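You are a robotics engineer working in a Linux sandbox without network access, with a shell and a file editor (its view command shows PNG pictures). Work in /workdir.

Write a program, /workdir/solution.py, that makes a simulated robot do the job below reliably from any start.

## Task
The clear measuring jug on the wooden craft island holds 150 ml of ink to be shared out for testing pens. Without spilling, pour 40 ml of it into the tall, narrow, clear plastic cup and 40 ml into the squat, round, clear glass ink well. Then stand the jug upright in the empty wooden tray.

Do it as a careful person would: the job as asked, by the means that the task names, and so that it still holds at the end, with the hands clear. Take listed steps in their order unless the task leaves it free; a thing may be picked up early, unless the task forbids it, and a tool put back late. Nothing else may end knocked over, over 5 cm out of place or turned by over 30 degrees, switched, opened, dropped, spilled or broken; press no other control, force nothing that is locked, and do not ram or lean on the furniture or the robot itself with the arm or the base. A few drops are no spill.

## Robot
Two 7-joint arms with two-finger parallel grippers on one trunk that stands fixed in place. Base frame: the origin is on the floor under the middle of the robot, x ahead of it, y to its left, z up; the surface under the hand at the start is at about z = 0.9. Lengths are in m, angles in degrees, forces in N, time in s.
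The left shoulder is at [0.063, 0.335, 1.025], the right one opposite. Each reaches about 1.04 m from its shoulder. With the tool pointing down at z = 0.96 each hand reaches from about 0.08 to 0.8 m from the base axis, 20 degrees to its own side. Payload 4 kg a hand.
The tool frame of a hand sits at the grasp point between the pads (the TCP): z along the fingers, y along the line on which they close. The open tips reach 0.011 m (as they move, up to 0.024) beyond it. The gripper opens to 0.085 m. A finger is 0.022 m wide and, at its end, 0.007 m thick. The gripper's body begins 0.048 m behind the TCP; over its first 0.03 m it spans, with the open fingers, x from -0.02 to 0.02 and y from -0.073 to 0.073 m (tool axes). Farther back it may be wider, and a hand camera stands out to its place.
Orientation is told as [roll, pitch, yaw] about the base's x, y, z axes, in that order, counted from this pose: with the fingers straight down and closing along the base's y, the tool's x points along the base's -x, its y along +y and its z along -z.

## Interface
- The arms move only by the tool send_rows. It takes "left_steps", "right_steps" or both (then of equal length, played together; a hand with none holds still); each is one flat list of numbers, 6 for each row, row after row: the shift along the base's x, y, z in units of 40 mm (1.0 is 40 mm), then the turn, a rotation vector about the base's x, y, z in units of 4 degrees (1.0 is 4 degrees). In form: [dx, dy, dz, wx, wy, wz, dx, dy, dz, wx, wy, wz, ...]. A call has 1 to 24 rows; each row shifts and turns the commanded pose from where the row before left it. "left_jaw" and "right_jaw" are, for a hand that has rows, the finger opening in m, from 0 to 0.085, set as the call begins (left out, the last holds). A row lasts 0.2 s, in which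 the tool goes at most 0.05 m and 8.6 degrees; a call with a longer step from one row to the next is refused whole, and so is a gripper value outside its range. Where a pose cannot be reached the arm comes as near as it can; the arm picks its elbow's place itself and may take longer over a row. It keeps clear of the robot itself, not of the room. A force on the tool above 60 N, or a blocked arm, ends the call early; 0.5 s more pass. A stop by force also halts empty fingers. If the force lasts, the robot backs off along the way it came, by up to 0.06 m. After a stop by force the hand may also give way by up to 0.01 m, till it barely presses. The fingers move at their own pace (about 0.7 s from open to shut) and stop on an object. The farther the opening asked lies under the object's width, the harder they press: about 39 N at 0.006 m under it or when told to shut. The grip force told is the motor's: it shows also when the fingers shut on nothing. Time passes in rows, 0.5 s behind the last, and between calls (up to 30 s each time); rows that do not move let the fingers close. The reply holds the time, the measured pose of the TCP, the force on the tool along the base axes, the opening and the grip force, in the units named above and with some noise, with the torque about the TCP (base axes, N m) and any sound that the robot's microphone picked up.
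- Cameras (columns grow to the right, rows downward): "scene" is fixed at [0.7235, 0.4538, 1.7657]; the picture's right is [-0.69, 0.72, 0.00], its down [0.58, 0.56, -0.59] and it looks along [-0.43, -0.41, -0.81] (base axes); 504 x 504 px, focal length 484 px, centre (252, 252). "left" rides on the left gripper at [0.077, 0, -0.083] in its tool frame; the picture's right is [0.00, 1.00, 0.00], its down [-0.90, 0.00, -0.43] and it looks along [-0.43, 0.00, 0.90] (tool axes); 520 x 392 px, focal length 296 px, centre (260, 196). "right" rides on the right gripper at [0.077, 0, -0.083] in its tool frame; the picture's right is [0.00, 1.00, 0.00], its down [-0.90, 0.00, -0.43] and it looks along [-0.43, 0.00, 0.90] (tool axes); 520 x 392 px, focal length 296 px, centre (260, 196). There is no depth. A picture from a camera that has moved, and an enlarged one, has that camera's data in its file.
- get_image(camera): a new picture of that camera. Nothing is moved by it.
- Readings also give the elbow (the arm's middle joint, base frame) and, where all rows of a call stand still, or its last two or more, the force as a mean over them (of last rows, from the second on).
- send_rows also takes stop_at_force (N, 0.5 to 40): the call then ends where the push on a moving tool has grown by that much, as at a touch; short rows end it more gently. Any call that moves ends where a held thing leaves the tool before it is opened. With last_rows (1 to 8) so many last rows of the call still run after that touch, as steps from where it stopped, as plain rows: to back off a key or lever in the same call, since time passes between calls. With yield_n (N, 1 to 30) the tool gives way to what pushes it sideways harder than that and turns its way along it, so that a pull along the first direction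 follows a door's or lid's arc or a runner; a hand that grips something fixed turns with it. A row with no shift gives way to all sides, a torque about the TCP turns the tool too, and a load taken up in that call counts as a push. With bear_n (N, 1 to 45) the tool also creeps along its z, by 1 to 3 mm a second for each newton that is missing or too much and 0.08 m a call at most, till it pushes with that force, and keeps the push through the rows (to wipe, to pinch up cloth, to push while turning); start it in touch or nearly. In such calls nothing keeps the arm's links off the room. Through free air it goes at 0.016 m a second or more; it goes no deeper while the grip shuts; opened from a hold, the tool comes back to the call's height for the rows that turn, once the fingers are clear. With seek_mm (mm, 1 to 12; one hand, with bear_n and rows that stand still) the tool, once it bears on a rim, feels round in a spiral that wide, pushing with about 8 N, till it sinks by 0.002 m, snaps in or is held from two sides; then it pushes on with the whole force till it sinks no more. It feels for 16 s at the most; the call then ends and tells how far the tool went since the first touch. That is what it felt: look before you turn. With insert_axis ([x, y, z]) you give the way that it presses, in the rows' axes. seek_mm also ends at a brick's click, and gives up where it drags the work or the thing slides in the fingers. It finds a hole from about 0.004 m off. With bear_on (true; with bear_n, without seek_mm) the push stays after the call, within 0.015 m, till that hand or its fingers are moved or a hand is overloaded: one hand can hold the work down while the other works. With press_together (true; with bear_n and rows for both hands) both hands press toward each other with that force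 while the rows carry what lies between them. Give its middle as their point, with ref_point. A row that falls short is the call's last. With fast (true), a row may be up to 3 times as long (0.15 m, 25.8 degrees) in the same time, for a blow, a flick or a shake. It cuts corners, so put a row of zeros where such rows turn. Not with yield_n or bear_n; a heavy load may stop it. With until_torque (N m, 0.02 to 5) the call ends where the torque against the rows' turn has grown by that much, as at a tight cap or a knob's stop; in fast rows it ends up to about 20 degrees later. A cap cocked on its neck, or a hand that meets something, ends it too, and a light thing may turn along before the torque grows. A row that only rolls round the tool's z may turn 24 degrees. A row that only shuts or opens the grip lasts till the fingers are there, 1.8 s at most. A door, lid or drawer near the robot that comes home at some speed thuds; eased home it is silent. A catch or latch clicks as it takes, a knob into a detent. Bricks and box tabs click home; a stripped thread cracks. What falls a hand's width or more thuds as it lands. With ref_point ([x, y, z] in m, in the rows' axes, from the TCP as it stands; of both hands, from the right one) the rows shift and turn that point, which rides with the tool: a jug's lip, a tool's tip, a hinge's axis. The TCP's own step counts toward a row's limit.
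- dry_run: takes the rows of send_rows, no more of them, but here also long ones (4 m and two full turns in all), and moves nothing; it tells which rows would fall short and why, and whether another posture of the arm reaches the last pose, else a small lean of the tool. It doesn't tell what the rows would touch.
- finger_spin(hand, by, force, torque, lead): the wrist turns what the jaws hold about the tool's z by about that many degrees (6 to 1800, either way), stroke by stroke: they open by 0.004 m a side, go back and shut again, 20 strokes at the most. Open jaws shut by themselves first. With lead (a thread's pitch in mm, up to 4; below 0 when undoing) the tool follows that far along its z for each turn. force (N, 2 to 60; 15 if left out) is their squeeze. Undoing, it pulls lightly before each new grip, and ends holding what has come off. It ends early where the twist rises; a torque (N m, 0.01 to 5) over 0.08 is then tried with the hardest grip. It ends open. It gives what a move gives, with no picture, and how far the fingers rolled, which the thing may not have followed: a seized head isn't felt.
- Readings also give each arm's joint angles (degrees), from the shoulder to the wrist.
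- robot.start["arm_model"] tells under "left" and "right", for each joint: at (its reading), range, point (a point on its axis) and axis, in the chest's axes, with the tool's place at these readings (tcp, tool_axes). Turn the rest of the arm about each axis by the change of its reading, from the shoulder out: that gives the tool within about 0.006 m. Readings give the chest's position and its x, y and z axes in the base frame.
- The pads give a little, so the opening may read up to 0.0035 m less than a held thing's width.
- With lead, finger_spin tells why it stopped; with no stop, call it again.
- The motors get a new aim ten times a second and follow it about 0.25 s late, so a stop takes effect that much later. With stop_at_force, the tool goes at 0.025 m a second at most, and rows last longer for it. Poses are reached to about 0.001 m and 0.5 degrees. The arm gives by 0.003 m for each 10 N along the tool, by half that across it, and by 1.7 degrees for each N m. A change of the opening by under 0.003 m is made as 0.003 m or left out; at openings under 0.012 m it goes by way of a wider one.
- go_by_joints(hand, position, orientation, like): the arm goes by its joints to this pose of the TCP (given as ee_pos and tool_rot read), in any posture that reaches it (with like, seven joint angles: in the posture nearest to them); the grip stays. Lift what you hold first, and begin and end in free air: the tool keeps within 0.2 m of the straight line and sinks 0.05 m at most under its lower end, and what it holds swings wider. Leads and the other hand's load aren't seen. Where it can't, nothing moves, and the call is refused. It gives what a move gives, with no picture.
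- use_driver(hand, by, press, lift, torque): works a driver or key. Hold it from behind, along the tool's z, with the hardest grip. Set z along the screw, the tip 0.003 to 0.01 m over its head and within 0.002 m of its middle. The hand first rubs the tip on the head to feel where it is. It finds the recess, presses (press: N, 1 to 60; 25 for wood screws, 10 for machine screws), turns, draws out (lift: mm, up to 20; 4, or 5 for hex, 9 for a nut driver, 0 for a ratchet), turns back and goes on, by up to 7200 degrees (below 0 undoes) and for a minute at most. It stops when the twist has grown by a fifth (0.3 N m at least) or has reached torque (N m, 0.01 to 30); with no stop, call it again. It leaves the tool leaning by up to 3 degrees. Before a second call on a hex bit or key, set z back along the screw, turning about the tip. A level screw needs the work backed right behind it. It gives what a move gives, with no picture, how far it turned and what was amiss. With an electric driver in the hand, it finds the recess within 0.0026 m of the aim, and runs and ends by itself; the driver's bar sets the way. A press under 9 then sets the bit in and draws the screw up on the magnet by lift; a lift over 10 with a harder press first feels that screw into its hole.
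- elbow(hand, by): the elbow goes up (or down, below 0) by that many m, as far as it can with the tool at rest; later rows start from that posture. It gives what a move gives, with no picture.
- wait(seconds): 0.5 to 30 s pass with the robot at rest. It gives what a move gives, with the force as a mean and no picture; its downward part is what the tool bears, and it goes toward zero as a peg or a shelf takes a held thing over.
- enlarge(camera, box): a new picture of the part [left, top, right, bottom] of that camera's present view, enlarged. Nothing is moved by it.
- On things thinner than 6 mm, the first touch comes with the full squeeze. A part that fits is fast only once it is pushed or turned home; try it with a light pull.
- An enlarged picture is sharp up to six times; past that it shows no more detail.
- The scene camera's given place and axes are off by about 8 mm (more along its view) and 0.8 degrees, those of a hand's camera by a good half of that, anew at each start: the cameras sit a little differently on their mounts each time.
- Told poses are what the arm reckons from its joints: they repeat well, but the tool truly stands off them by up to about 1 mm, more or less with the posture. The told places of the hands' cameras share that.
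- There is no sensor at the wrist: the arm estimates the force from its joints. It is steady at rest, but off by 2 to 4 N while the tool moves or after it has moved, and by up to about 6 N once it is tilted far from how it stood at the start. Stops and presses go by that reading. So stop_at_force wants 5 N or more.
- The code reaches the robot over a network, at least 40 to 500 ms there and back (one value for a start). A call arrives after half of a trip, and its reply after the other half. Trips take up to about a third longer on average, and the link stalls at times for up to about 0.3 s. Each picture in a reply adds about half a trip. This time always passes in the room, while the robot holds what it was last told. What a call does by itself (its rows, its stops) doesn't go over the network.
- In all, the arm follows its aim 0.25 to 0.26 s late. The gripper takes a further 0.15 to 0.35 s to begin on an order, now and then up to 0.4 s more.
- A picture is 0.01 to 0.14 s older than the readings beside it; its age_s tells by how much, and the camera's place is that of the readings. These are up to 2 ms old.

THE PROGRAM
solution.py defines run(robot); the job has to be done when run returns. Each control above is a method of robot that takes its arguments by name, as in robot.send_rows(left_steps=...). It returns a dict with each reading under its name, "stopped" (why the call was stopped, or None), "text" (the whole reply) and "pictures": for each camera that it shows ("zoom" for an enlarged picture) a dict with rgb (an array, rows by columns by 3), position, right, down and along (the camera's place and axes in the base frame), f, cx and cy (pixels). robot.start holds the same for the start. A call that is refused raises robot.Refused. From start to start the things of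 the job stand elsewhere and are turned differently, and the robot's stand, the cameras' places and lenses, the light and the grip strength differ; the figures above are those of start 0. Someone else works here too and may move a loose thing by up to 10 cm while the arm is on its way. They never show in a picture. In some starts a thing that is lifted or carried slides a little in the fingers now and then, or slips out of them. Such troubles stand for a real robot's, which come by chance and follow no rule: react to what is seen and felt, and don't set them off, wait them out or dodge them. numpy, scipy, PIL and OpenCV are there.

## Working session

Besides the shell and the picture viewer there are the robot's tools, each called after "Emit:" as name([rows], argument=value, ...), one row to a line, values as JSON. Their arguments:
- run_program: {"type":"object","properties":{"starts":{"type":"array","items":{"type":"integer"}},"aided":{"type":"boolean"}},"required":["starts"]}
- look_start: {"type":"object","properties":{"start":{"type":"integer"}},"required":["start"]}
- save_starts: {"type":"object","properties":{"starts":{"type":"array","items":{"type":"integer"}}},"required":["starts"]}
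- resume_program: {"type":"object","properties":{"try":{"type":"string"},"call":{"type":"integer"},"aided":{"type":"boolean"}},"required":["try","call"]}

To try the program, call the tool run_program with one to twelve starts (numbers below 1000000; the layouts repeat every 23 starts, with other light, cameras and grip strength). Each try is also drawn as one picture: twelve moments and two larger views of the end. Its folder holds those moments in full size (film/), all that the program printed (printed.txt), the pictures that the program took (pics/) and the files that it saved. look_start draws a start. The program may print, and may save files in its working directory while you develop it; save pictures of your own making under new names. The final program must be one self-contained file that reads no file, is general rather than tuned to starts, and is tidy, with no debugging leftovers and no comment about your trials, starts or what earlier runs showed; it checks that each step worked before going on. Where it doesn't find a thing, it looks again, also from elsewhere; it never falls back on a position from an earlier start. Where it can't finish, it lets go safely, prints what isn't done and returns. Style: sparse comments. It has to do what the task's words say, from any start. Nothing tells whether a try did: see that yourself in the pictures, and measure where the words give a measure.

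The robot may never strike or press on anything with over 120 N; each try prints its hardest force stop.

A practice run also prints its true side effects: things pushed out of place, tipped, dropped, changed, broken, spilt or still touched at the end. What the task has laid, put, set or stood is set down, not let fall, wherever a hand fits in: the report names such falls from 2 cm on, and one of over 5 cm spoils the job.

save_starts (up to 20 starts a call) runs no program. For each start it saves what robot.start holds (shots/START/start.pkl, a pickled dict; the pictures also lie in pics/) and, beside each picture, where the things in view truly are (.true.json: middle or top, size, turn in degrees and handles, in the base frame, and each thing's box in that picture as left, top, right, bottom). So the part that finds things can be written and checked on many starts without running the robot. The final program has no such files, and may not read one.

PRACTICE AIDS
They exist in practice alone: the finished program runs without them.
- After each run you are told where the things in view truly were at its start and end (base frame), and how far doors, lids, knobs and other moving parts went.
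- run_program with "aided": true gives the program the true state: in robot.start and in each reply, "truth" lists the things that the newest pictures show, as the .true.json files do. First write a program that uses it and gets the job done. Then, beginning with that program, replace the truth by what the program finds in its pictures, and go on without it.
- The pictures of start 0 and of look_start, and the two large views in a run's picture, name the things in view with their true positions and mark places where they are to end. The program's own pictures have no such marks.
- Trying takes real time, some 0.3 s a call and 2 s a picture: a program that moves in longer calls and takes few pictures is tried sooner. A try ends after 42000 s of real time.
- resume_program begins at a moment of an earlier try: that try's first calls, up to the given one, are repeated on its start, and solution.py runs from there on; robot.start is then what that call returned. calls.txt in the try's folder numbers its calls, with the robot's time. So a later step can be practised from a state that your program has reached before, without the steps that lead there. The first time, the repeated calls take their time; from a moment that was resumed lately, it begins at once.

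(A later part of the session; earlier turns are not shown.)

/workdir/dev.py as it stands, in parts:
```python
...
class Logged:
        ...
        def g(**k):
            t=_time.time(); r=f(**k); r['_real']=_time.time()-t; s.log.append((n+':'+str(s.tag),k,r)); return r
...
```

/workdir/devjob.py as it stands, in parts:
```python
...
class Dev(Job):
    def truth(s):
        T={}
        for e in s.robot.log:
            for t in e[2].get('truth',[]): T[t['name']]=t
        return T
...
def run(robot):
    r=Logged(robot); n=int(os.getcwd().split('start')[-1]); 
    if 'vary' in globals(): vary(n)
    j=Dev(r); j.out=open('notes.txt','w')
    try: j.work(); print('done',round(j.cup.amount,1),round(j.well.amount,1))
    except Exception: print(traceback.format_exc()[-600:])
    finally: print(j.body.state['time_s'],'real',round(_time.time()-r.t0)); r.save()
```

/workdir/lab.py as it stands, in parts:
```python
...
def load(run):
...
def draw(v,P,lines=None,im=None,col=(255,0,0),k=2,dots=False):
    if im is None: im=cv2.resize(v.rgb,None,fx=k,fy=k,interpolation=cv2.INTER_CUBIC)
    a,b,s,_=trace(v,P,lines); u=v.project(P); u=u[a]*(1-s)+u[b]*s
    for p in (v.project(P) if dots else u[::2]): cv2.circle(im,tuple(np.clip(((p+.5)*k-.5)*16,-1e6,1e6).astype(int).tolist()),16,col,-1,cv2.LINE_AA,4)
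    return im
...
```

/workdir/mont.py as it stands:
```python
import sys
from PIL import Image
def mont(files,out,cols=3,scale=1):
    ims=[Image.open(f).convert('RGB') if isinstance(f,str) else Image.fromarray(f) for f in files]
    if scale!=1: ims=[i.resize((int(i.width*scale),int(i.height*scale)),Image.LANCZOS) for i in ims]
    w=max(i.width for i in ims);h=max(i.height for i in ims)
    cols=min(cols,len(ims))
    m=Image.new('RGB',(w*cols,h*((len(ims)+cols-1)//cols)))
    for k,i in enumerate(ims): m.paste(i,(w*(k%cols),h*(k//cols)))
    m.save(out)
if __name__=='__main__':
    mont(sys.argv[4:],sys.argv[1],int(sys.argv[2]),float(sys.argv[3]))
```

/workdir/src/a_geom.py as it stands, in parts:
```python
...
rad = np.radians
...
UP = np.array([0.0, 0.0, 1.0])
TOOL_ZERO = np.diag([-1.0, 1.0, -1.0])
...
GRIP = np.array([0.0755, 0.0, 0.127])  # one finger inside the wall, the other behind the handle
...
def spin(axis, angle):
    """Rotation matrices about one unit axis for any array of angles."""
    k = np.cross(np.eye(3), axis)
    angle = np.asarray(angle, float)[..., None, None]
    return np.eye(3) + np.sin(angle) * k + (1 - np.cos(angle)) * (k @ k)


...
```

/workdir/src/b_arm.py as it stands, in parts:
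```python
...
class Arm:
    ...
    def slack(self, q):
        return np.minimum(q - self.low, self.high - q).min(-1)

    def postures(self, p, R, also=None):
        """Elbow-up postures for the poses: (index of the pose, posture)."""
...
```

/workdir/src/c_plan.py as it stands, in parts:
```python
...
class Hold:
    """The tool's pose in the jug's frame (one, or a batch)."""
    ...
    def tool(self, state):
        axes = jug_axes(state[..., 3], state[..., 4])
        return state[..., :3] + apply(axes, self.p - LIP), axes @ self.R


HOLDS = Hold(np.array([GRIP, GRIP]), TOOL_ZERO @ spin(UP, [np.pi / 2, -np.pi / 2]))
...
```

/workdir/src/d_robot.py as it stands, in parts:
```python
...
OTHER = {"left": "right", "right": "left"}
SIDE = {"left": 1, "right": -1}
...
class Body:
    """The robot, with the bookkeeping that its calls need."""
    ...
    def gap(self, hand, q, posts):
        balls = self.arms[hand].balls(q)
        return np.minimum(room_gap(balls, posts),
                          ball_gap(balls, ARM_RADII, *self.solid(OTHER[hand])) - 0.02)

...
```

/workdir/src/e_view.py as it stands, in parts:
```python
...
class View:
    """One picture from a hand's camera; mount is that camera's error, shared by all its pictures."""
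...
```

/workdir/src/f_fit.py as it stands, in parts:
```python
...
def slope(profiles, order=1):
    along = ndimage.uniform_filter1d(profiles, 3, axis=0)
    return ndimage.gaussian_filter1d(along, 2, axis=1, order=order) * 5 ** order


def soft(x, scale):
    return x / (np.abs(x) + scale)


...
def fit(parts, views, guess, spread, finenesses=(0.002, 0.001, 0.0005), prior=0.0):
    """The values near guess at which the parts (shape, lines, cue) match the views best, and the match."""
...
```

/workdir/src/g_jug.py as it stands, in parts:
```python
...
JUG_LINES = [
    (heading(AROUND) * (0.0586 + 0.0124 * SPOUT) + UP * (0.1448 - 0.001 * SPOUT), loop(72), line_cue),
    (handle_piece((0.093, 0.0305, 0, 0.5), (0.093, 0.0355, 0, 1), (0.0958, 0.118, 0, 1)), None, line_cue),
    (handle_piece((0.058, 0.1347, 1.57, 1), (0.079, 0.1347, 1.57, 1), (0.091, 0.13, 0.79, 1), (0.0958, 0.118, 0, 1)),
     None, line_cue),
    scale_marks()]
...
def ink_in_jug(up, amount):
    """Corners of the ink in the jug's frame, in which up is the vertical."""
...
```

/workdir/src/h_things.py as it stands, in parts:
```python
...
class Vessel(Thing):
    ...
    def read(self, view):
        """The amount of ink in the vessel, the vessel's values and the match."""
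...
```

Emit:
run_program(starts=[46,47,48,49,50,51,53,56], aided=true)

```text
start 46: the program ran to its end; ended at 127 s after 38 calls; force stops 0; side effects: jug is still touched; picture: runs/012_start46/film.png
truly, at the start (base frame, m): measuring jug middle [0.447, 0.284, 0.972], turned 126.0 degrees; pen cup middle [0.523, 0.05, 0.942], turned 6.0 degrees; ink well middle [0.325, 0.09, 0.923], turned 130.0 degrees; finished work tray middle [0.369, -0.186, 0.917], turned -3.0 degrees; paste pump middle [0.415, -0.4, 1.044], slid to -0.0 (shut 0.0, open 0.013); ink swab middle [0.6, 0.134, 0.904], turned 90.0 degrees; swatch card middle [0.65, -0.01, 0.901], turned 0.0 degrees; paste dispenser middle [0.396, -0.4, 0.956], turned 90.0 degrees; paste pot middle [0.496, -0.4, 0.923], turned 0.0 degrees
truly, at the end (base frame, m): measuring jug middle [0.453, 0.278, 0.997], turned 120.0 degrees; pen cup middle [0.523, 0.05, 0.942], turned 6.0 degrees; ink well middle [0.325, 0.09, 0.923], turned 130.0 degrees; finished work tray middle [0.369, -0.186, 0.917], turned -3.0 degrees; ink swab middle [0.6, 0.134, 0.904], turned 90.0 degrees; wrapping cloth middle [0.46, 0.57, 0.9], its own corners [[0.299, 0.391, 0.9], [0.639, 0.409, 0.9], [0.621, 0.749, 0.9], [0.281, 0.731, 0.9]], 100% lying open; book plate stamp middle [0.75, 0.16, 0.937], turned 90.0 degrees; swatch card middle [0.65, -0.01, 0.901], turned 0.0 degrees; blue ink pad middle [0.75, 0.28, 0.907], turned 90.0 degrees; art eraser middle [0.78, 0.03, 0.906], turned 70.0 degrees; blue paint cake middle [0.75, -0.09, 0.908], turned 0.0 degrees
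truly, parts that move: paste pump slides from 0 (shut) to 13 (open) mm: -0 at the start, -0 to -0 on the way, -0 at the end
the jug slipped out of the fingers; planning anew
st):
  File "solution.py", line 1338, in run
    try: j.work(); print('done',round(j.cup.amount,1),round(j.well.amount,1))
         ~~~~~~^^
  File "solution.py", line 1281, in work
    self.step()
    ~~~~~~~~~^^
  File "solution.py", line 1269, in step
    self.carry(leg, goal.hover)
    ~~~~~~~~~~^^^^^^^^^^^^^^^^^
  File "solution.py", line 1181, in carry
    self.make_way(self.hand, leg.postures)
    ~~~~~~~~~~~~~^^^^^^^^^^^^^^^^^^^^^^^^^
  File "solution.py", line 1114, in make_way
    raise Failed(f"the {other} arm could not make way")
<run_path>.Failed: the right arm could not make way

127.1 real 314

start 47: the program ran to its end; ended at 155 s after 65 calls; force stops 0; side effects: jug tipped; spilled 62 ml or g; jug is still touched; something was spilt; picture: runs/012_start47/film.png
truly, at the start (base frame, m): measuring jug middle [0.593, 0.257, 0.972], turned -85.0 degrees; pen cup middle [0.387, 0.183, 0.942], turned -120.0 degrees; ink well middle [0.573, -0.069, 0.923], turned -24.0 degrees; finished work tray middle [0.484, -0.22, 0.917], turned 0.0 degrees; paste pump middle [0.503, -0.4, 1.044], slid to -0.0 (shut 0.0, open 0.013); wrapping cloth middle [0.56, 0.57, 0.9], its own corners [[0.399, 0.391, 0.9], [0.739, 0.409, 0.9], [0.721, 0.749, 0.9], [0.381, 0.731, 0.9]], 100% lying open; paste dispenser middle [0.484, -0.4, 0.956], turned 90.0 degrees
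truly, at the end (base frame, m): measuring jug middle [0.441, 0.285, 1.041], turned 69.0 degrees; pen cup middle [0.387, 0.183, 0.942], turned -120.0 degrees; ink well middle [0.573, -0.069, 0.923], turned -24.0 degrees; finished work tray middle [0.484, -0.22, 0.917], turned 0.0 degrees; ink swab middle [0.7, 0.134, 0.904], turned 90.0 degrees; swatch card middle [0.75, -0.01, 0.901], turned 0.0 degrees; wrapping cloth middle [0.56, 0.57, 0.9], its own corners [[0.399, 0.391, 0.9], [0.739, 0.409, 0.9], [0.721, 0.749, 0.9], [0.381, 0.731, 0.9]], 100% lying open; book plate stamp middle [0.85, 0.16, 0.937], turned 90.0 degrees; blue paint cake middle [0.85, -0.09, 0.908], turned 0.0 degrees
truly, parts that move: paste pump slides from 0 (shut) to 13 (open) mm: -0 at the start, -0 to -0 on the way, -0 at the end
st):
  File "solution.py", line 1338, in run
    try: j.work(); print('done',round(j.cup.amount,1),round(j.well.amount,1))
         ~~~~~~^^
  File "solution.py", line 1281, in work
    self.step()
    ~~~~~~~~~^^
  File "solution.py", line 1269, in step
    self.carry(leg, goal.hover)
    ~~~~~~~~~~^^^^^^^^^^^^^^^^^
  File "solution.py", line 1181, in carry
    self.make_way(self.hand, leg.postures)
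    ~~~~~~~~~~~~~^^^^^^^^^^^^^^^^^^^^^^^^^
  File "solution.py", line 1114, in make_way
    raise Failed(f"the {other} arm could not make way")
<run_path>.Failed: the right arm could not make way

152.4 real 746

start 48: the program ran to its end; ended at 71 s after 19 calls; force stops 0; side effects: jug is still touched; picture: runs/012_start48/film.png
truly, at the start (base frame, m): measuring jug middle [0.491, 0.344, 0.972], turned -84.0 degrees; pen cup middle [0.324, -0.164, 0.942], turned -149.0 degrees; ink well middle [0.377, 0.07, 0.923], turned 2.0 degrees; finished work tray middle [0.48, -0.307, 0.917], turned 0.0 degrees; paste pump middle [0.499, -0.487, 1.044], slid to -0.0 (shut 0.0, open 0.013); ink swab middle [0.65, 0.184, 0.904], turned 90.0 degrees
truly, at the end (base frame, m): measuring jug middle [0.49, 0.347, 0.997], turned -83.0 degrees; pen cup middle [0.324, -0.164, 0.942], turned -149.0 degrees; ink well middle [0.377, 0.07, 0.923], turned 2.0 degrees; finished work tray middle [0.48, -0.307, 0.917], turned 0.0 degrees; ink swab middle [0.65, 0.184, 0.904], turned 90.0 degrees; book plate stamp middle [0.8, 0.21, 0.937], turned 90.0 degrees; blue ink pad middle [0.8, 0.33, 0.907], turned 90.0 degrees; swatch card middle [0.7, 0.04, 0.901], turned 0.0 degrees; wrapping cloth middle [0.51, 0.62, 0.9], its own corners [[0.349, 0.441, 0.9], [0.689, 0.459, 0.9], [0.671, 0.799, 0.9], [0.331, 0.781, 0.9]], 100% lying open; paste pump middle [0.499, -0.487, 1.044], slid to -0.0 (shut 0.0, open 0.013); art eraser middle [0.83, 0.08, 0.906], turned 70.0 degrees; paste dispenser middle [0.48, -0.487, 0.956], turned 90.0 degrees
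truly, parts that move: paste pump slides from 0 (shut) to 13 (open) mm: -0 at the start, -0 to -0 on the way, -0 at the end
st):
  File "solution.py", line 1338, in run
    try: j.work(); print('done',round(j.cup.amount,1),round(j.well.amount,1))
         ~~~~~~^^
  File "solution.py", line 1281, in work
    self.step()
    ~~~~~~~~~^^
  File "solution.py", line 1269, in step
    self.carry(leg, goal.hover)
    ~~~~~~~~~~^^^^^^^^^^^^^^^^^
  File "solution.py", line 1181, in carry
    self.make_way(self.hand, leg.postures)
    ~~~~~~~~~~~~~^^^^^^^^^^^^^^^^^^^^^^^^^
  File "solution.py", line 1114, in make_way
    raise Failed(f"the {other} arm could not make way")
<run_path>.Failed: the right arm could not make way

70.8 real 143

start 49: the program ran to its end; ended at 121 s after 45 calls; force stops 0; side effects: jug tipped; jug is still touched; picture: runs/012_start49/film.png
truly, at the start (base frame, m): measuring jug middle [0.452, 0.29, 0.972], turned -137.0 degrees; pen cup middle [0.424, 0.073, 0.942], turned -96.0 degrees; ink well middle [0.631, -0.134, 0.923], turned -28.0 degrees; finished work tray middle [0.53, -0.34, 0.917], turned 0.0 degrees
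truly, at the end (base frame, m): measuring jug middle [0.336, -0.007, 1.029], turned -138.0 degrees; pen cup middle [0.424, 0.073, 0.942], turned -96.0 degrees; ink well middle [0.631, -0.134, 0.923], turned -28.0 degrees; finished work tray middle [0.53, -0.34, 0.917], turned 0.0 degrees; swatch card middle [0.75, 0.04, 0.901], turned 0.0 degrees; ink swab middle [0.7, 0.184, 0.904], turned 90.0 degrees; blue paint cake middle [0.85, -0.04, 0.908], turned 0.0 degrees; yellow paint cake middle [0.85, -0.14, 0.908], turned 0.0 degrees
truly, parts that move: paste pump slides from 0 (shut) to 13 (open) mm: -0 at the start, -0 to -0 on the way, -0 at the end
st):
  File "solution.py", line 1338, in run
    try: j.work(); print('done',round(j.cup.amount,1),round(j.well.amount,1))
         ~~~~~~^^
  File "solution.py", line 1281, in work
    self.step()
    ~~~~~~~~~^^
  File "solution.py", line 1269, in step
    self.carry(leg, goal.hover)
    ~~~~~~~~~~^^^^^^^^^^^^^^^^^
  File "solution.py", line 1181, in carry
    self.make_way(self.hand, leg.postures)
    ~~~~~~~~~~~~~^^^^^^^^^^^^^^^^^^^^^^^^^
  File "solution.py", line 1114, in make_way
    raise Failed(f"the {other} arm could not make way")
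<run_path>.Failed: the right arm could not make way

118.5 real 516

start 50: the program ran to its end; ended at 124 s after 46 calls; force stops 0; side effects: jug tipped; jug is still touched; picture: runs/012_start50/film.png
truly, at the start (base frame, m): measuring jug middle [0.514, 0.24, 0.972], turned -164.0 degrees; pen cup middle [0.36, 0.182, 0.942], turned -48.0 degrees; ink well middle [0.533, 0.078, 0.923], turned 112.0 degrees; finished work tray middle [0.454, -0.15, 0.917], turned 138.0 degrees; paste pump middle [0.499, -0.363, 1.044], slid to -0.0 (shut 0.0, open 0.013); wrapping cloth middle [0.51, 0.57, 0.9], its own corners [[0.349, 0.391, 0.9], [0.689, 0.409, 0.9], [0.671, 0.749, 0.9], [0.331, 0.731, 0.9]], 100% lying open; ink swab middle [0.65, 0.134, 0.904], turned 90.0 degrees; paste dispenser middle [0.48, -0.363, 0.956], turned 90.0 degrees
truly, at the end (base frame, m): measuring jug middle [0.428, 0.278, 1.033], turned 57.0 degrees; pen cup middle [0.36, 0.182, 0.942], turned -48.0 degrees; ink well middle [0.533, 0.078, 0.923], turned 112.0 degrees; finished work tray middle [0.454, -0.15, 0.917], turned 138.0 degrees; ink swab middle [0.65, 0.134, 0.904], turned 90.0 degrees; swatch card middle [0.7, -0.01, 0.901], turned 0.0 degrees; book plate stamp middle [0.8, 0.16, 0.937], turned 90.0 degrees; wrapping cloth middle [0.51, 0.57, 0.9], its own corners [[0.349, 0.391, 0.9], [0.689, 0.409, 0.9], [0.671, 0.749, 0.9], [0.331, 0.731, 0.9]], 100% lying open; blue ink pad middle [0.8, 0.28, 0.907], turned 90.0 degrees; paste pump middle [0.499, -0.363, 1.044], slid to -0.0 (shut 0.0, open 0.013)
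truly, parts that move: paste pump slides from 0 (shut) to 13 (open) mm: -0 at the start, -0 to -0 on the way, -0 at the end
st):
  File "solution.py", line 1338, in run
    try: j.work(); print('done',round(j.cup.amount,1),round(j.well.amount,1))
         ~~~~~~^^
  File "solution.py", line 1281, in work
    self.step()
    ~~~~~~~~~^^
  File "solution.py", line 1269, in step
    self.carry(leg, goal.hover)
    ~~~~~~~~~~^^^^^^^^^^^^^^^^^
  File "solution.py", line 1181, in carry
    self.make_way(self.hand, leg.postures)
    ~~~~~~~~~~~~~^^^^^^^^^^^^^^^^^^^^^^^^^
  File "solution.py", line 1114, in make_way
    raise Failed(f"the {other} arm could not make way")
<run_path>.Failed: the right arm could not make way

122.0 real 538

start 51: the program ran to its end; ended at 114 s after 53 calls; force stops 0; side effects: jug tipped; jug is still touched; picture: runs/012_start51/film.png
truly, at the start (base frame, m): measuring jug middle [0.571, 0.282, 0.972], turned 24.0 degrees; pen cup middle [0.453, 0.078, 0.942], turned 53.0 degrees; ink well middle [0.45, -0.01, 0.923], turned 59.0 degrees; finished work tray middle [0.544, -0.215, 0.917], turned -175.0 degrees; wrapping cloth middle [0.56, 0.57, 0.9], its own corners [[0.399, 0.391, 0.9], [0.739, 0.409, 0.9], [0.721, 0.749, 0.9], [0.381, 0.731, 0.9]], 100% lying open
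truly, at the end (base frame, m): measuring jug middle [0.383, -0.019, 1.03], turned -124.0 degrees; pen cup middle [0.453, 0.078, 0.942], turned 53.0 degrees; ink well middle [0.45, -0.01, 0.923], turned 59.0 degrees; finished work tray middle [0.544, -0.215, 0.917], turned -175.0 degrees; swatch card middle [0.75, -0.01, 0.901], turned 0.0 degrees; ink swab middle [0.7, 0.134, 0.904], turned 90.0 degrees; blue paint cake middle [0.85, -0.09, 0.908], turned 0.0 degrees; yellow paint cake middle [0.85, -0.19, 0.908], turned 0.0 degrees; art eraser middle [0.88, 0.03, 0.906], turned 70.0 degrees
truly, parts that move: paste pump slides from 0 (shut) to 13 (open) mm: -0 at the start, -0 to -0 on the way, -0 at the end
st):
  File "solution.py", line 1338, in run
    try: j.work(); print('done',round(j.cup.amount,1),round(j.well.amount,1))
         ~~~~~~^^
  File "solution.py", line 1281, in work
    self.step()
    ~~~~~~~~~^^
  File "solution.py", line 1269, in step
    self.carry(leg, goal.hover)
    ~~~~~~~~~~^^^^^^^^^^^^^^^^^
  File "solution.py", line 1181, in carry
    self.make_way(self.hand, leg.postures)
    ~~~~~~~~~~~~~^^^^^^^^^^^^^^^^^^^^^^^^^
  File "solution.py", line 1114, in make_way
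    raise Failed(f"the {other} arm could not make way")
<run_path>.Failed: the right arm could not make way

111.9 real 565

start 53: the program ran to its end; ended at 64 s after 19 calls; force stops 0; side effects: jug is still touched; picture: runs/012_start53/film.png
truly, at the start (base frame, m): measuring jug middle [0.517, 0.251, 0.972], turned 121.0 degrees; pen cup middle [0.449, 0.044, 0.942], turned -160.0 degrees; ink well middle [0.597, 0.088, 0.923], turned -72.0 degrees; finished work tray middle [0.528, -0.176, 0.917], turned -48.0 degrees; paste pump middle [0.52, -0.4, 1.044], slid to -0.0 (shut 0.0, open 0.013); paste dispenser middle [0.501, -0.4, 0.956], turned 90.0 degrees; ink swab middle [0.7, 0.134, 0.904], turned 90.0 degrees
truly, at the end (base frame, m): measuring jug middle [0.516, 0.251, 0.998], turned 121.0 degrees; pen cup middle [0.449, 0.044, 0.942], turned -160.0 degrees; ink well middle [0.597, 0.088, 0.923], turned -72.0 degrees; finished work tray middle [0.528, -0.176, 0.917], turned -48.0 degrees; ink swab middle [0.7, 0.134, 0.904], turned 90.0 degrees; wrapping cloth middle [0.56, 0.57, 0.9], its own corners [[0.399, 0.391, 0.9], [0.739, 0.409, 0.9], [0.721, 0.749, 0.9], [0.381, 0.731, 0.9]], 100% lying open; paste pump middle [0.52, -0.4, 1.044], slid to -0.0 (shut 0.0, open 0.013); paste dispenser middle [0.501, -0.4, 0.956], turned 90.0 degrees; blue ink pad middle [0.85, 0.28, 0.907], turned 90.0 degrees; book plate stamp middle [0.85, 0.16, 0.937], turned 90.0 degrees; swatch card middle [0.75, -0.01, 0.901], turned 0.0 degrees
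truly, parts that move: paste pump slides from 0 (shut) to 13 (open) mm: -0 at the start, -0 to -0 on the way, -0 at the end
st):
  File "solution.py", line 1338, in run
    try: j.work(); print('done',round(j.cup.amount,1),round(j.well.amount,1))
         ~~~~~~^^
  File "solution.py", line 1281, in work
    self.step()
    ~~~~~~~~~^^
  File "solution.py", line 1269, in step
    self.carry(leg, goal.hover)
    ~~~~~~~~~~^^^^^^^^^^^^^^^^^
  File "solution.py", line 1181, in carry
    self.make_way(self.hand, leg.postures)
    ~~~~~~~~~~~~~^^^^^^^^^^^^^^^^^^^^^^^^^
  File "solution.py", line 1114, in make_way
    raise Failed(f"the {other} arm could not make way")
<run_path>.Failed: the right arm could not make way

64.3 real 137

start 56: the program ran to its end; ended at 39 s after 12 calls; force stops 0; side effects: none; picture: runs/012_start56/film.png
truly, at the start (base frame, m): measuring jug middle [0.413, 0.205, 0.972], turned -78.0 degrees; pen cup middle [0.486, -0.152, 0.942], turned 167.0 degrees; ink well middle [0.343, -0.081, 0.923], turned 93.0 degrees; finished work tray middle [0.43, -0.305, 0.917], turned 0.0 degrees; paste pump middle [0.449, -0.485, 1.044], slid to -0.0 (shut 0.0, open 0.013); paste dispenser middle [0.43, -0.485, 0.956], turned 90.0 degrees; ink swab middle [0.6, 0.084, 0.904], turned 90.0 degrees; paste pot middle [0.53, -0.485, 0.923], turned 0.0 degrees; swatch card middle [0.65, -0.06, 0.901], turned 0.0 degrees
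truly, at the end (base frame, m): measuring jug middle [0.413, 0.205, 0.972], turned -78.0 degrees; pen cup middle [0.486, -0.152, 0.942], turned 167.0 degrees; ink well middle [0.343, -0.081, 0.923], turned 93.0 degrees; finished work tray middle [0.43, -0.305, 0.917], turned 0.0 degrees; paste dispenser middle [0.43, -0.485, 0.956], turned 90.0 degrees; ink swab middle [0.6, 0.084, 0.904], turned 90.0 degrees
truly, parts that move: paste pump slides from 0 (shut) to 13 (open) mm: -0 at the start, -0 to -0 on the way, -0 at the end
ne',round(j.cup.amount,1),round(j.well.amount,1))
         ~~~~~~^^
  File "solution.py", line 1281, in work
    self.step()
    ~~~~~~~~~^^
  File "solution.py", line 1267, in step
    self.grasp(hand, leg)
    ~~~~~~~~~~^^^^^^^^^^^
  File "solution.py", line 1163, in grasp
    self.make_way(hand, np.vstack([np.linspace(body.joints(hand), above, 8), leg.q]))
    ~~~~~~~~~~~~~^^^^^^^^^^^^^^^^^^^^^^^^^^^^^^^^^^^^^^^^^^^^^^^^^^^^^^^^^^^^^^^^^^^^
  File "solution.py", line 1114, in make_way
    raise Failed(f"the {other} arm could not make way")
<run_path>.Failed: the left arm could not make way

38.4 real 92
```

```bash
cd /workdir && sed -i 's/print(traceback.format_exc()\[-600:\])/print(traceback.format_exc().strip().split("\\n")[-1][-150:]); j.out.write(traceback.format_exc())/' devjob.py; for s in 46 47 49 50 51; do echo == $s; cat runs/012_start$s/notes.txt; done; cat > tmp/e1.py <<'EOF'
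exec(open('lab.py').read())
L=pickle.load(open('runs/012_start53/log.pkl','rb'))
class R_: start=L[0][2]
b=Body(R_)
for h in OTHER:
    places = np.array([[0.33, 0.42, 1.3], [0.3, 0.55, 1.3], [0.2, 0.68, 1.3]]) * [1, SIDE[h], 1]
    turns = TOOL_ZERO @ spin(UP, rad([0, 90, 180, 270]))
    w,q=b.arms[h].postures(np.repeat(places, 4, 0), np.tile(turns, (3, 1, 1)))
    print(w,np.degrees(b.arms[h].slack(q)).round(),b.gap(h,q,[]))
EOF
python3 tmp/e1.py
```

```text
== 46
42 search jug 1,-1,-1 m0.11
42 search tray 0,-2,0 m0.50
42 search well -1,-1,0 m0.40
42 search cup 1,-0,0 m0.36
42 leg cup left r3 c1.9
64 confirm jug 1,-1,0 m0.16
103 search jug 0,0,0 m0.10
103 leg cup left r3 c1.5
118 confirm jug 0,-0,1 m0.14
127 leg cup left r3 c2.0
== 47
34 search jug 2,1,-0 m0.20
34 search tray -1,-0,-0 m0.55
34 search well -0,-0,-0 m0.42
34 search cup 1,1,3 m0.34
34 leg cup left r3 c3.5
64 confirm jug 1,1,1 m0.15
74 leg cup left r3 c3.6
88 confirm cup -1,0,-1 m0.28
91 hold p[ 1 -1 -7] V169 m0.14 tilt 49.3/50 e[-1  0 -2]
95 confirm cup -1,0,-1 m0.27
95 hold p[ 3 -5 -5] V147 m0.15 tilt 54.9/51 e[-2  9 -4]
103 dose 68.35 want 22.0 was 0.0 now 1.1 m0.12 b-35
103 hold p[ 4 -4 -6] V152 m0.13 tilt 51.1/46 e[-3  8 -5]
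113 dose 71.60 want 22.0 was 0.0 now 0.9 m0.12 b-71
113 hold p[ 5 -5 -8] V148 m0.13 tilt 51.2/45 e[-2  9 -5]
122 dose 76.45 want 22.0 was 0.0 now 10.8 m0.20 b-107
122 hold p[ 5 -4 -8] V121 m0.08 tilt 54.3/45 e[ 3 11 -6]
132 dose 83.95 want 22.0 was 0.0 now 15.7 m0.19 b-141
132 hold p[ 5 -4 -6] V131 m0.11 tilt 45.8/41 e[-4  7 -5]
142 dose 83.95 want 22.0 was 0.0 now 37.0 m0.22 b-149
142 hold p[ 9 -7 -3] V94 m0.07 tilt 48.6/46 e[ -6   4 -12]
152 dose 83.95 want 1.6 was 37.0 now 45.7 m0.22 b-109
152 leg well left r2 c3.5
== 49
43 search jug 2,0,-1 m0.14
43 search tray -1,1,0 m0.59
43 search well 0,0,0 m0.42
43 search cup -1,1,3 m0.34
43 leg cup left r1 c0.0
65 confirm jug 0,1,-0 m0.21
74 leg cup left r1 c0.0
86 confirm cup -1,2,1 m0.24
89 hold p[-1  1 -8] V150 m0.14 tilt 50.8/51 e[-1  2  0]
92 confirm cup -1,2,1 m0.23
92 hold p[ -1  -1 -10] V148 m0.17 tilt 51.5/51 e[0 1 1]
100 dose 68.35 want 22.0 was 0.0 now 101.4 m0.11 b-35
100 hold p[  0  -1 -10] V146 m0.17 tilt 50.3/50 e[-1  2  1]
110 dose 71.60 want 22.0 was 0.0 now 17.8 m0.23 b-71
110 hold p[ 0  0 -9] V132 m0.16 tilt 49.3/50 e[-1  2  1]
118 dose 73.65 want 17.8 was 17.8 now 38.5 m0.24 b-76
118 leg spot left r1 c0.3
== 50
48 search jug 1,1,0 m0.15
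48 search tray -1,2,0 m0.55
48 search well 1,1,0 m0.40
48 search cup 1,1,-0 m0.32
48 leg cup left r3 c1.7
76 confirm jug 0,0,0 m0.14
84 leg cup left r3 c1.3
97 confirm cup -1,1,-1 m0.21
99 hold p[ 2 -2 11] V173 m0.13 tilt 51.9/54 e[-3  4 -5]
102 confirm cup -1,1,-1 m0.21
102 hold p[ 3 -2  6] V158 m0.18 tilt 52.4/53 e[-2  2 -2]
108 dose 68.35 want 22.0 was 0.0 now 22.4 m0.13 b-35
108 hold p[ 3 -3  6] V152 m0.18 tilt 50.6/50 e[-2  2 -2]
115 dose 71.60 want 22.0 was 0.0 now 21.4 m0.28 b-71
115 hold p[ 4 -4  5] V136 m0.18 tilt 51.0/51 e[-2  3 -3]
122 dose 73.05 want 14.9 was 21.4 now 39.7 m0.29 b-72
122 leg well left r2 c0.2
== 51
32 search jug -1,-0,0 m0.15
32 search tray -1,-1,-0 m0.57
32 search well -1,-0,0 m0.43
32 search cup -1,0,-1 m0.39
32 leg cup left r2 c1.2
49 confirm jug -0,-0,0 m0.18
58 leg cup left r2 c2.0
74 confirm cup -1,-1,-1 m0.33
76 hold p[ 0  0 -9] V150 m0.16 tilt 51.8/51 e[-1  1  0]
80 confirm cup -1,-1,-1 m0.31
80 hold p[-1  1 -8] V150 m0.19 tilt 49.2/49 e[-1  0  0]
87 dose 68.35 want 22.0 was 0.0 now 101.3 m0.13 b-35
87 hold p[-1  2 -7] V150 m0.19 tilt 49.6/50 e[-1 -1  0]
96 dose 71.60 want 22.0 was 0.0 now 25.1 m0.21 b-71
96 hold p[-1  2 -9] V128 m0.19 tilt 50.4/51 e[0 0 0]
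104 dose 72.50 want 11.9 was 25.1 now 37.9 m0.21 b-68
104 hold p[-1  2 -8] V113 m0.19 tilt 50.2/51 e[-1  0  1]
112 dose 71.90 want 2.0 was 37.9 now 44.1 m0.21 b-66
112 leg well left r1 c0.2
[] [] []
[] [] []
```

```bash
cd /workdir && cat >> lab.py <<'EOF'
def events(run):
    """notes with the views taken since the previous note"""
    L=pickle.load(open(run+'/log.pkl','rb')); M={h:np.zeros(6) for h in OTHER}; T={}; st=L[0][2]; out=[]; V=[]; ALL=[]
    for tag,k,r in L:
        if tag.startswith('note'):
            for h in M: M[h][:]=k['mounts'][h]
            e=type('E',(),{})(); e.__dict__.update(k); e.kind=tag[5:]; e.views=V; e.all=list(ALL); e.truth=dict(T); e.st=st; e.run=run; e.start=L[0][2]; V=[]
            if e.hand:
                e.tool=(np.array(st[e.hand+'_ee_pos']),Rotation.from_euler('xyz',st[e.hand+'_tool_rot'],degrees=True).as_matrix()@TOOL_ZERO); e.H=Hold(*e.hold)
            out.append(e); continue
        if 'left_ee_pos' in r: st=r
        for t in r.get('truth',[]): T[t['name']]=t
        for c,p in r.get('pictures',{}).items():
            h=k['camera'] if c=='zoom' else c
            if h=='scene': continue
            v=View(p,M[h]); v.hand=h; v.zoom=c=='zoom'; V.append(v); ALL.append(v)
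    return out
def drawjug(v,tool,h,a,k=1):
    A=tool[1]@h.R.T; im=None
    for cc,l,_ in JUG_LINES+[(ink_in_jug(A[2],a),None,0)]: im=draw(v,tool[0]+(cc-h.p)@A.T,l,im,k=k,col=(0,255,0))
    return im
EOF
cat > tmp/e2.py <<'EOF'
exec(open('lab.py').read())
ims=[]
for r in ('47','50','51'):
    E=events('runs/012_start'+r); e=[e for e in E if e.kind=='hold'][1]
    ims+=[drawjug(v,e.tool,Hold(*e.new),150) for v in e.views[-2:]]
    ims.append([e for e in E if e.kind=='dose'][2].views[-1].rgb)
mont(ims,'tmp/m.png',3)
EOF
python3 tmp/e2.py
```

```text
(no output)
```

View /workdir/tmp/m.png

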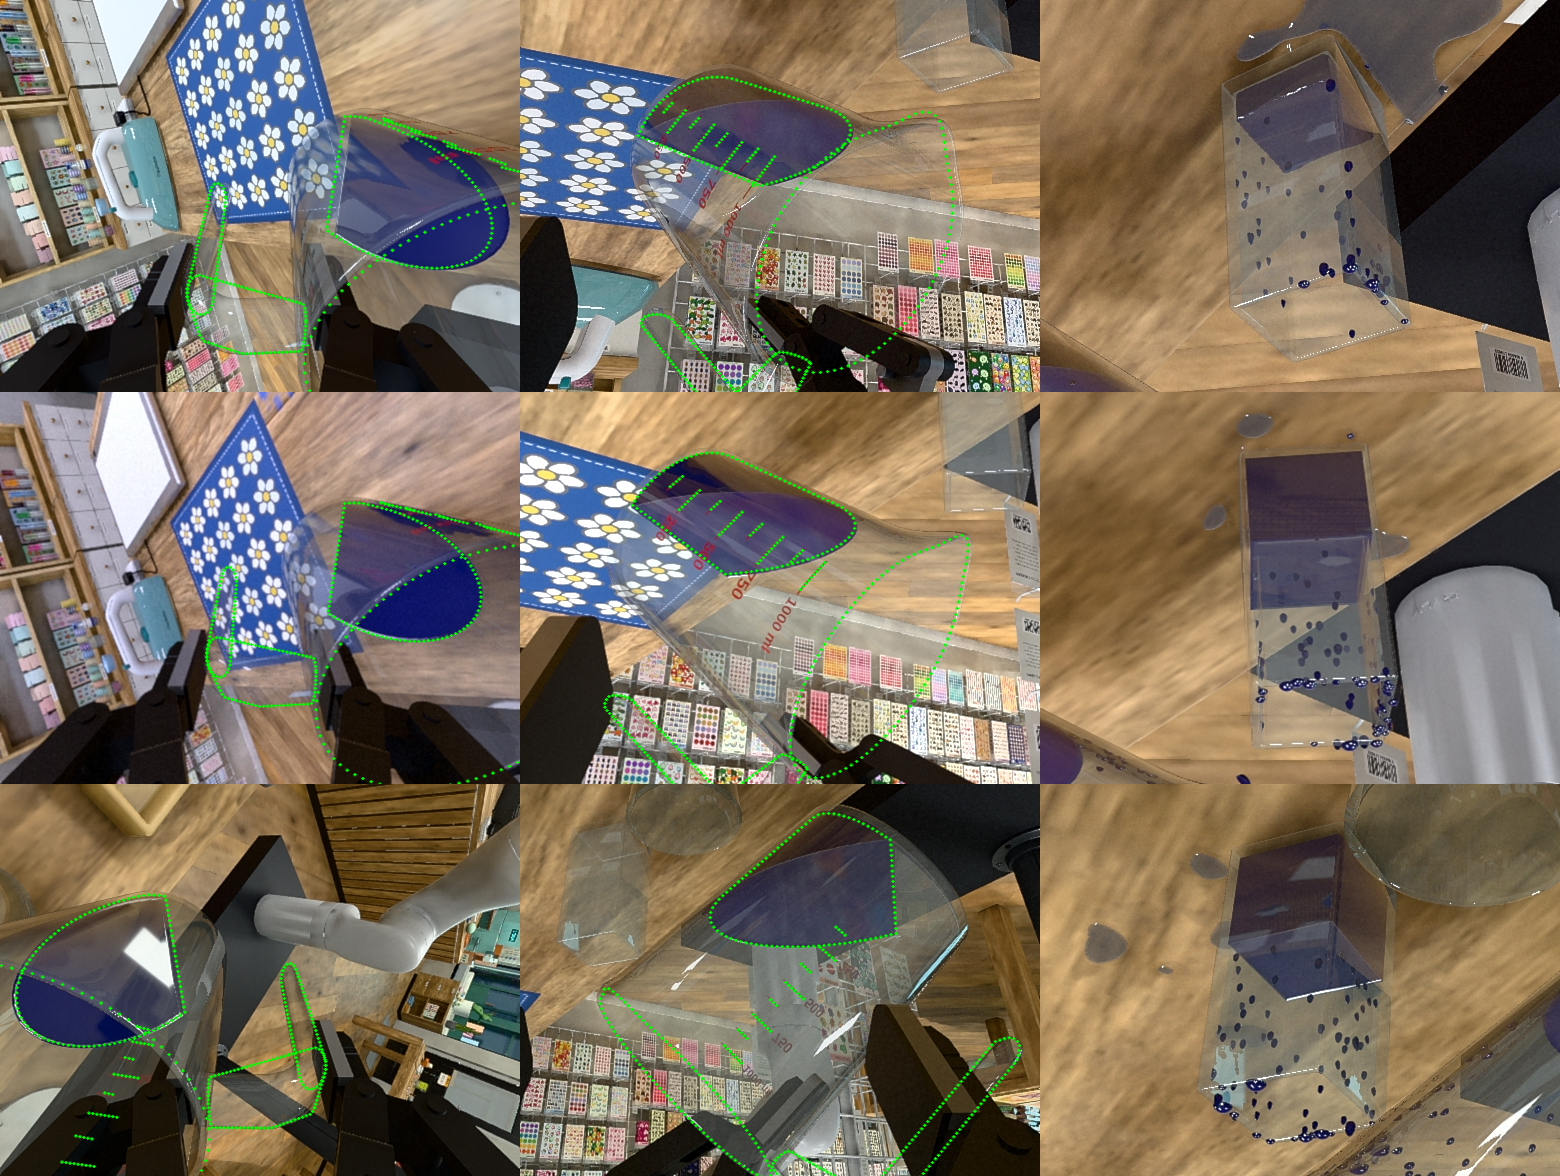

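```bash
cd /workdir && cat >> lab.py <<'EOF'
def nominal(e):
    k=int(e.H.R[0,1]*HOLDS.R[0,0,1]<0); n=int(e.run.split('start')[-1]); p=GRIP.copy()
    if '012_' in e.run: p[2]=.118 if n%2 else .127
    return Hold(p,HOLDS.R[k])
def holderr(e,h):
    p,R=e.tool; A=R@h.R.T; j=e.truth['measuring jug']
    c=p+A@(np.array([.0135,0,.0725])-h.p)-j['centre']; g=p+A@(np.array([.0935,0,.08])-h.p)-j['handles'][0]
    return np.r_[c@A*1000,g@A*1000,np.degrees(np.arccos(A[2,2]))-j['tilt']]
def truehold(e):
    h0=nominal(e)
    def H(x): B=Rotation.from_rotvec(-x[3:]).as_matrix(); return Hold(h0.p-B@x[:3],B@h0.R)
    r=least_squares(lambda x:np.r_[holderr(e,H(x)),x[:3]*[200,500,30],x[3:]*3],np.zeros(6)); return H(r.x),np.r_[r.x[:3]*1000,np.degrees(r.x[3:])]
EOF
cat > tmp/e3.py <<'EOF'
exec(open('lab.py').read())
np.set_printoptions(precision=1)
for r in ('47','49','50','51'):
    for e in events('runs/012_start'+r):
        if e.kind=='hold':
            h,x=truehold(e); print(r,e.st['time_s'],e.st['left_grip_width'],x,holderr(e,h))
EOF
python3 tmp/e3.py
```

```text
47 90.8 0.0493 [ 0.6 -0.  -0.4 -0.2  0.3 -0.7] [ 0.2 -0.  -0.2 -0.2  0.   0.2 -0.3]
47 95.1 0.0493 [ 0.4  0.  -0.7  0.1  0.   0.2] [ 0.4 -0.  -0.2 -0.4 -0.   0.2 -0.3]
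47 105.2 0.0493 [ 0.2 -0.  -0.6 -0.7 -0.1 -0.4] [ 0.1  0.   0.  -0.1  0.  -0.   0. ]
47 115.3 0.0493 [ 0.4  0.  -0.4 -0.4 -0.1 -0.3] [ 0.4 -0.  -0.1 -0.4 -0.   0.1 -0.2]
47 124.0 0.0493 [ 0.   0.   0.  -0.3 -0.3 -0.2] [ 0.4 -0.  -0.1 -0.4 -0.   0.1 -0.2]
47 134.2 0.0493 [ 0.3  0.  -0.5 -0.9 -0.1 -0.3] [ 0.5 -0.   0.1 -0.5 -0.  -0.1  0.1]
47 144.3 0.0493 [-0.   0.   0.1 -0.1 -0.7 -0.7] [-0.2 -0.  -0.2  0.2 -0.   0.2 -0.2]
49 89.1 0.0489 [ 1.1  0.  -0.5  1.9 -1.   1.2] [-0.2  0.   0.1  0.1 -0.  -0.1  0.2]
49 92.2 0.0489 [ 0.8  0.  -0.   2.  -1.1  1.7] [ 0.4  0.   0.2 -0.5 -0.  -0.2  0.2]
49 102.3 0.0489 [ 0.6  0.   0.2  1.1 -1.2  0.6] [ 0.5 -0.   0.1 -0.5 -0.  -0.1  0.1]
49 111.4 0.0489 [-0.2 -0.  -0.2  1.  -1.4  0.6] [ 0.1  0.  -0.1 -0.1  0.   0.1 -0.1]
50 99.1 0.0483 [-0.8  0.  -4.5  0.3 -4.   0.2] [ 0.4  0.   0.1 -0.4 -0.  -0.1  0.1]
50 102.0 0.0483 [-1.6  0.1 -4.3  0.3 -4.2  0.2] [ 0.1 -0.  -0.2 -0.1 -0.   0.2 -0.4]
50 109.6 0.0483 [-1.   0.  -4.8 -0.1 -3.8 -0.1] [ 0.2 -0.  -0.1 -0.1 -0.   0.1 -0.2]
50 116.6 0.0483 [-1.   0.1 -4.4  0.  -4.   0. ] [ 0.2 -0.  -0.5 -0.2 -0.   0.5 -0.7]
51 76.3 0.0487 [ 0.5 -0.  -0.3 -0.1 -1.2  0.1] [ 0.4  0.   0.2 -0.4  0.  -0.2  0.3]
51 79.8 0.0487 [ 0.7  0.  -0.3  0.  -1.  -0. ] [-0.5 -0.   0.2  0.5 -0.  -0.2  0.3]
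51 88.6 0.0487 [ 0.2  0.  -0.4  0.1 -0.7 -0.2] [-0.  -0.  -0.  -0.  -0.   0.  -0.1]
51 97.6 0.0487 [ 0.2 -0.   0.1 -0.4 -1.3 -0.5] [ 0.1 -0.   0.  -0.1  0.  -0.   0. ]
51 105.7 0.0487 [-0.4  0.   0.1  0.  -1.5 -0.3] [ 0.1 -0.   0.  -0.1  0.  -0.  -0. ]
```

```bash
cd /workdir && cat > tmp/e4.py <<'EOF'
exec(open('lab.py').read())
np.set_printoptions(precision=2)
def violet(log): return (log[...,0]+log[...,2])/2-log[...,1]
def cue2(p): return soft(-slope(np.clip(violet(p),-.2,.3)),.15)
def cue3(p): return soft(-slope(np.clip(violet(p),-.2,.3)-.25*p[...,1]),.25)
ims=[]
for r in ('47','49','50','51'):
    e=[e for e in events('runs/012_start'+r) if e.kind=='hold'][1]; ht,_=truehold(e)
    for name,h,a in (('true',ht,160 if r in('47','50') else 150),('fit',Hold(*e.new),150)):
        A=e.tool[1]@h.R.T; out=[]
        for v in e.views[-2:]:
            for cc,l,cue in JUG_LINES+[(ink_in_jug(A[2],a),None,c) for c in(ink_cue,cue2,cue3)]:
                x,m=fit([(lambda x:e.tool[0]+(cc-h.p)@A.T+x,l,cue)],[v],[0,0,0],[.0003]*3,(.001,)); out.append(m)
        print(r,name,np.array(out))
    for v in e.views[-2:]:
        ims+=[drawjug(v,e.tool,ht,160 if r in('47','50') else 150),np.dstack([np.clip(violet(v.log)*400+100,0,255).astype(np.uint8)]*3)]
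mont(ims[:12],'tmp/m.png',4,.75)
EOF
python3 tmp/e4.py
```

```text
47 true [ 0.    0.11  0.07 -0.02  0.16  0.21  0.23  0.14  0.04  0.08  0.58  0.18  0.21  0.3 ]
47 fit [0.   0.09 0.06 0.24 0.08 0.07 0.02 0.09 0.02 0.04 0.59 0.2  0.27 0.28]
49 true [0.   0.2  0.08 0.   0.11 0.13 0.14 0.05 0.   0.   0.04 0.17 0.25 0.29]
49 fit [0.   0.22 0.08 0.   0.17 0.21 0.19 0.09 0.   0.   0.38 0.19 0.26 0.31]
50 true [0.17 0.09 0.06 0.02 0.17 0.23 0.28 0.08 0.   0.   0.63 0.24 0.28 0.36]
50 fit [0.18 0.03 0.05 0.08 0.17 0.23 0.29 0.09 0.   0.04 0.63 0.25 0.31 0.38]
51 true [0.   0.24 0.12 0.   0.19 0.21 0.23 0.11 0.   0.   0.38 0.22 0.31 0.33]
51 fit [0.   0.23 0.11 0.   0.18 0.2  0.21 0.09 0.   0.   0.38 0.22 0.3  0.33]
```

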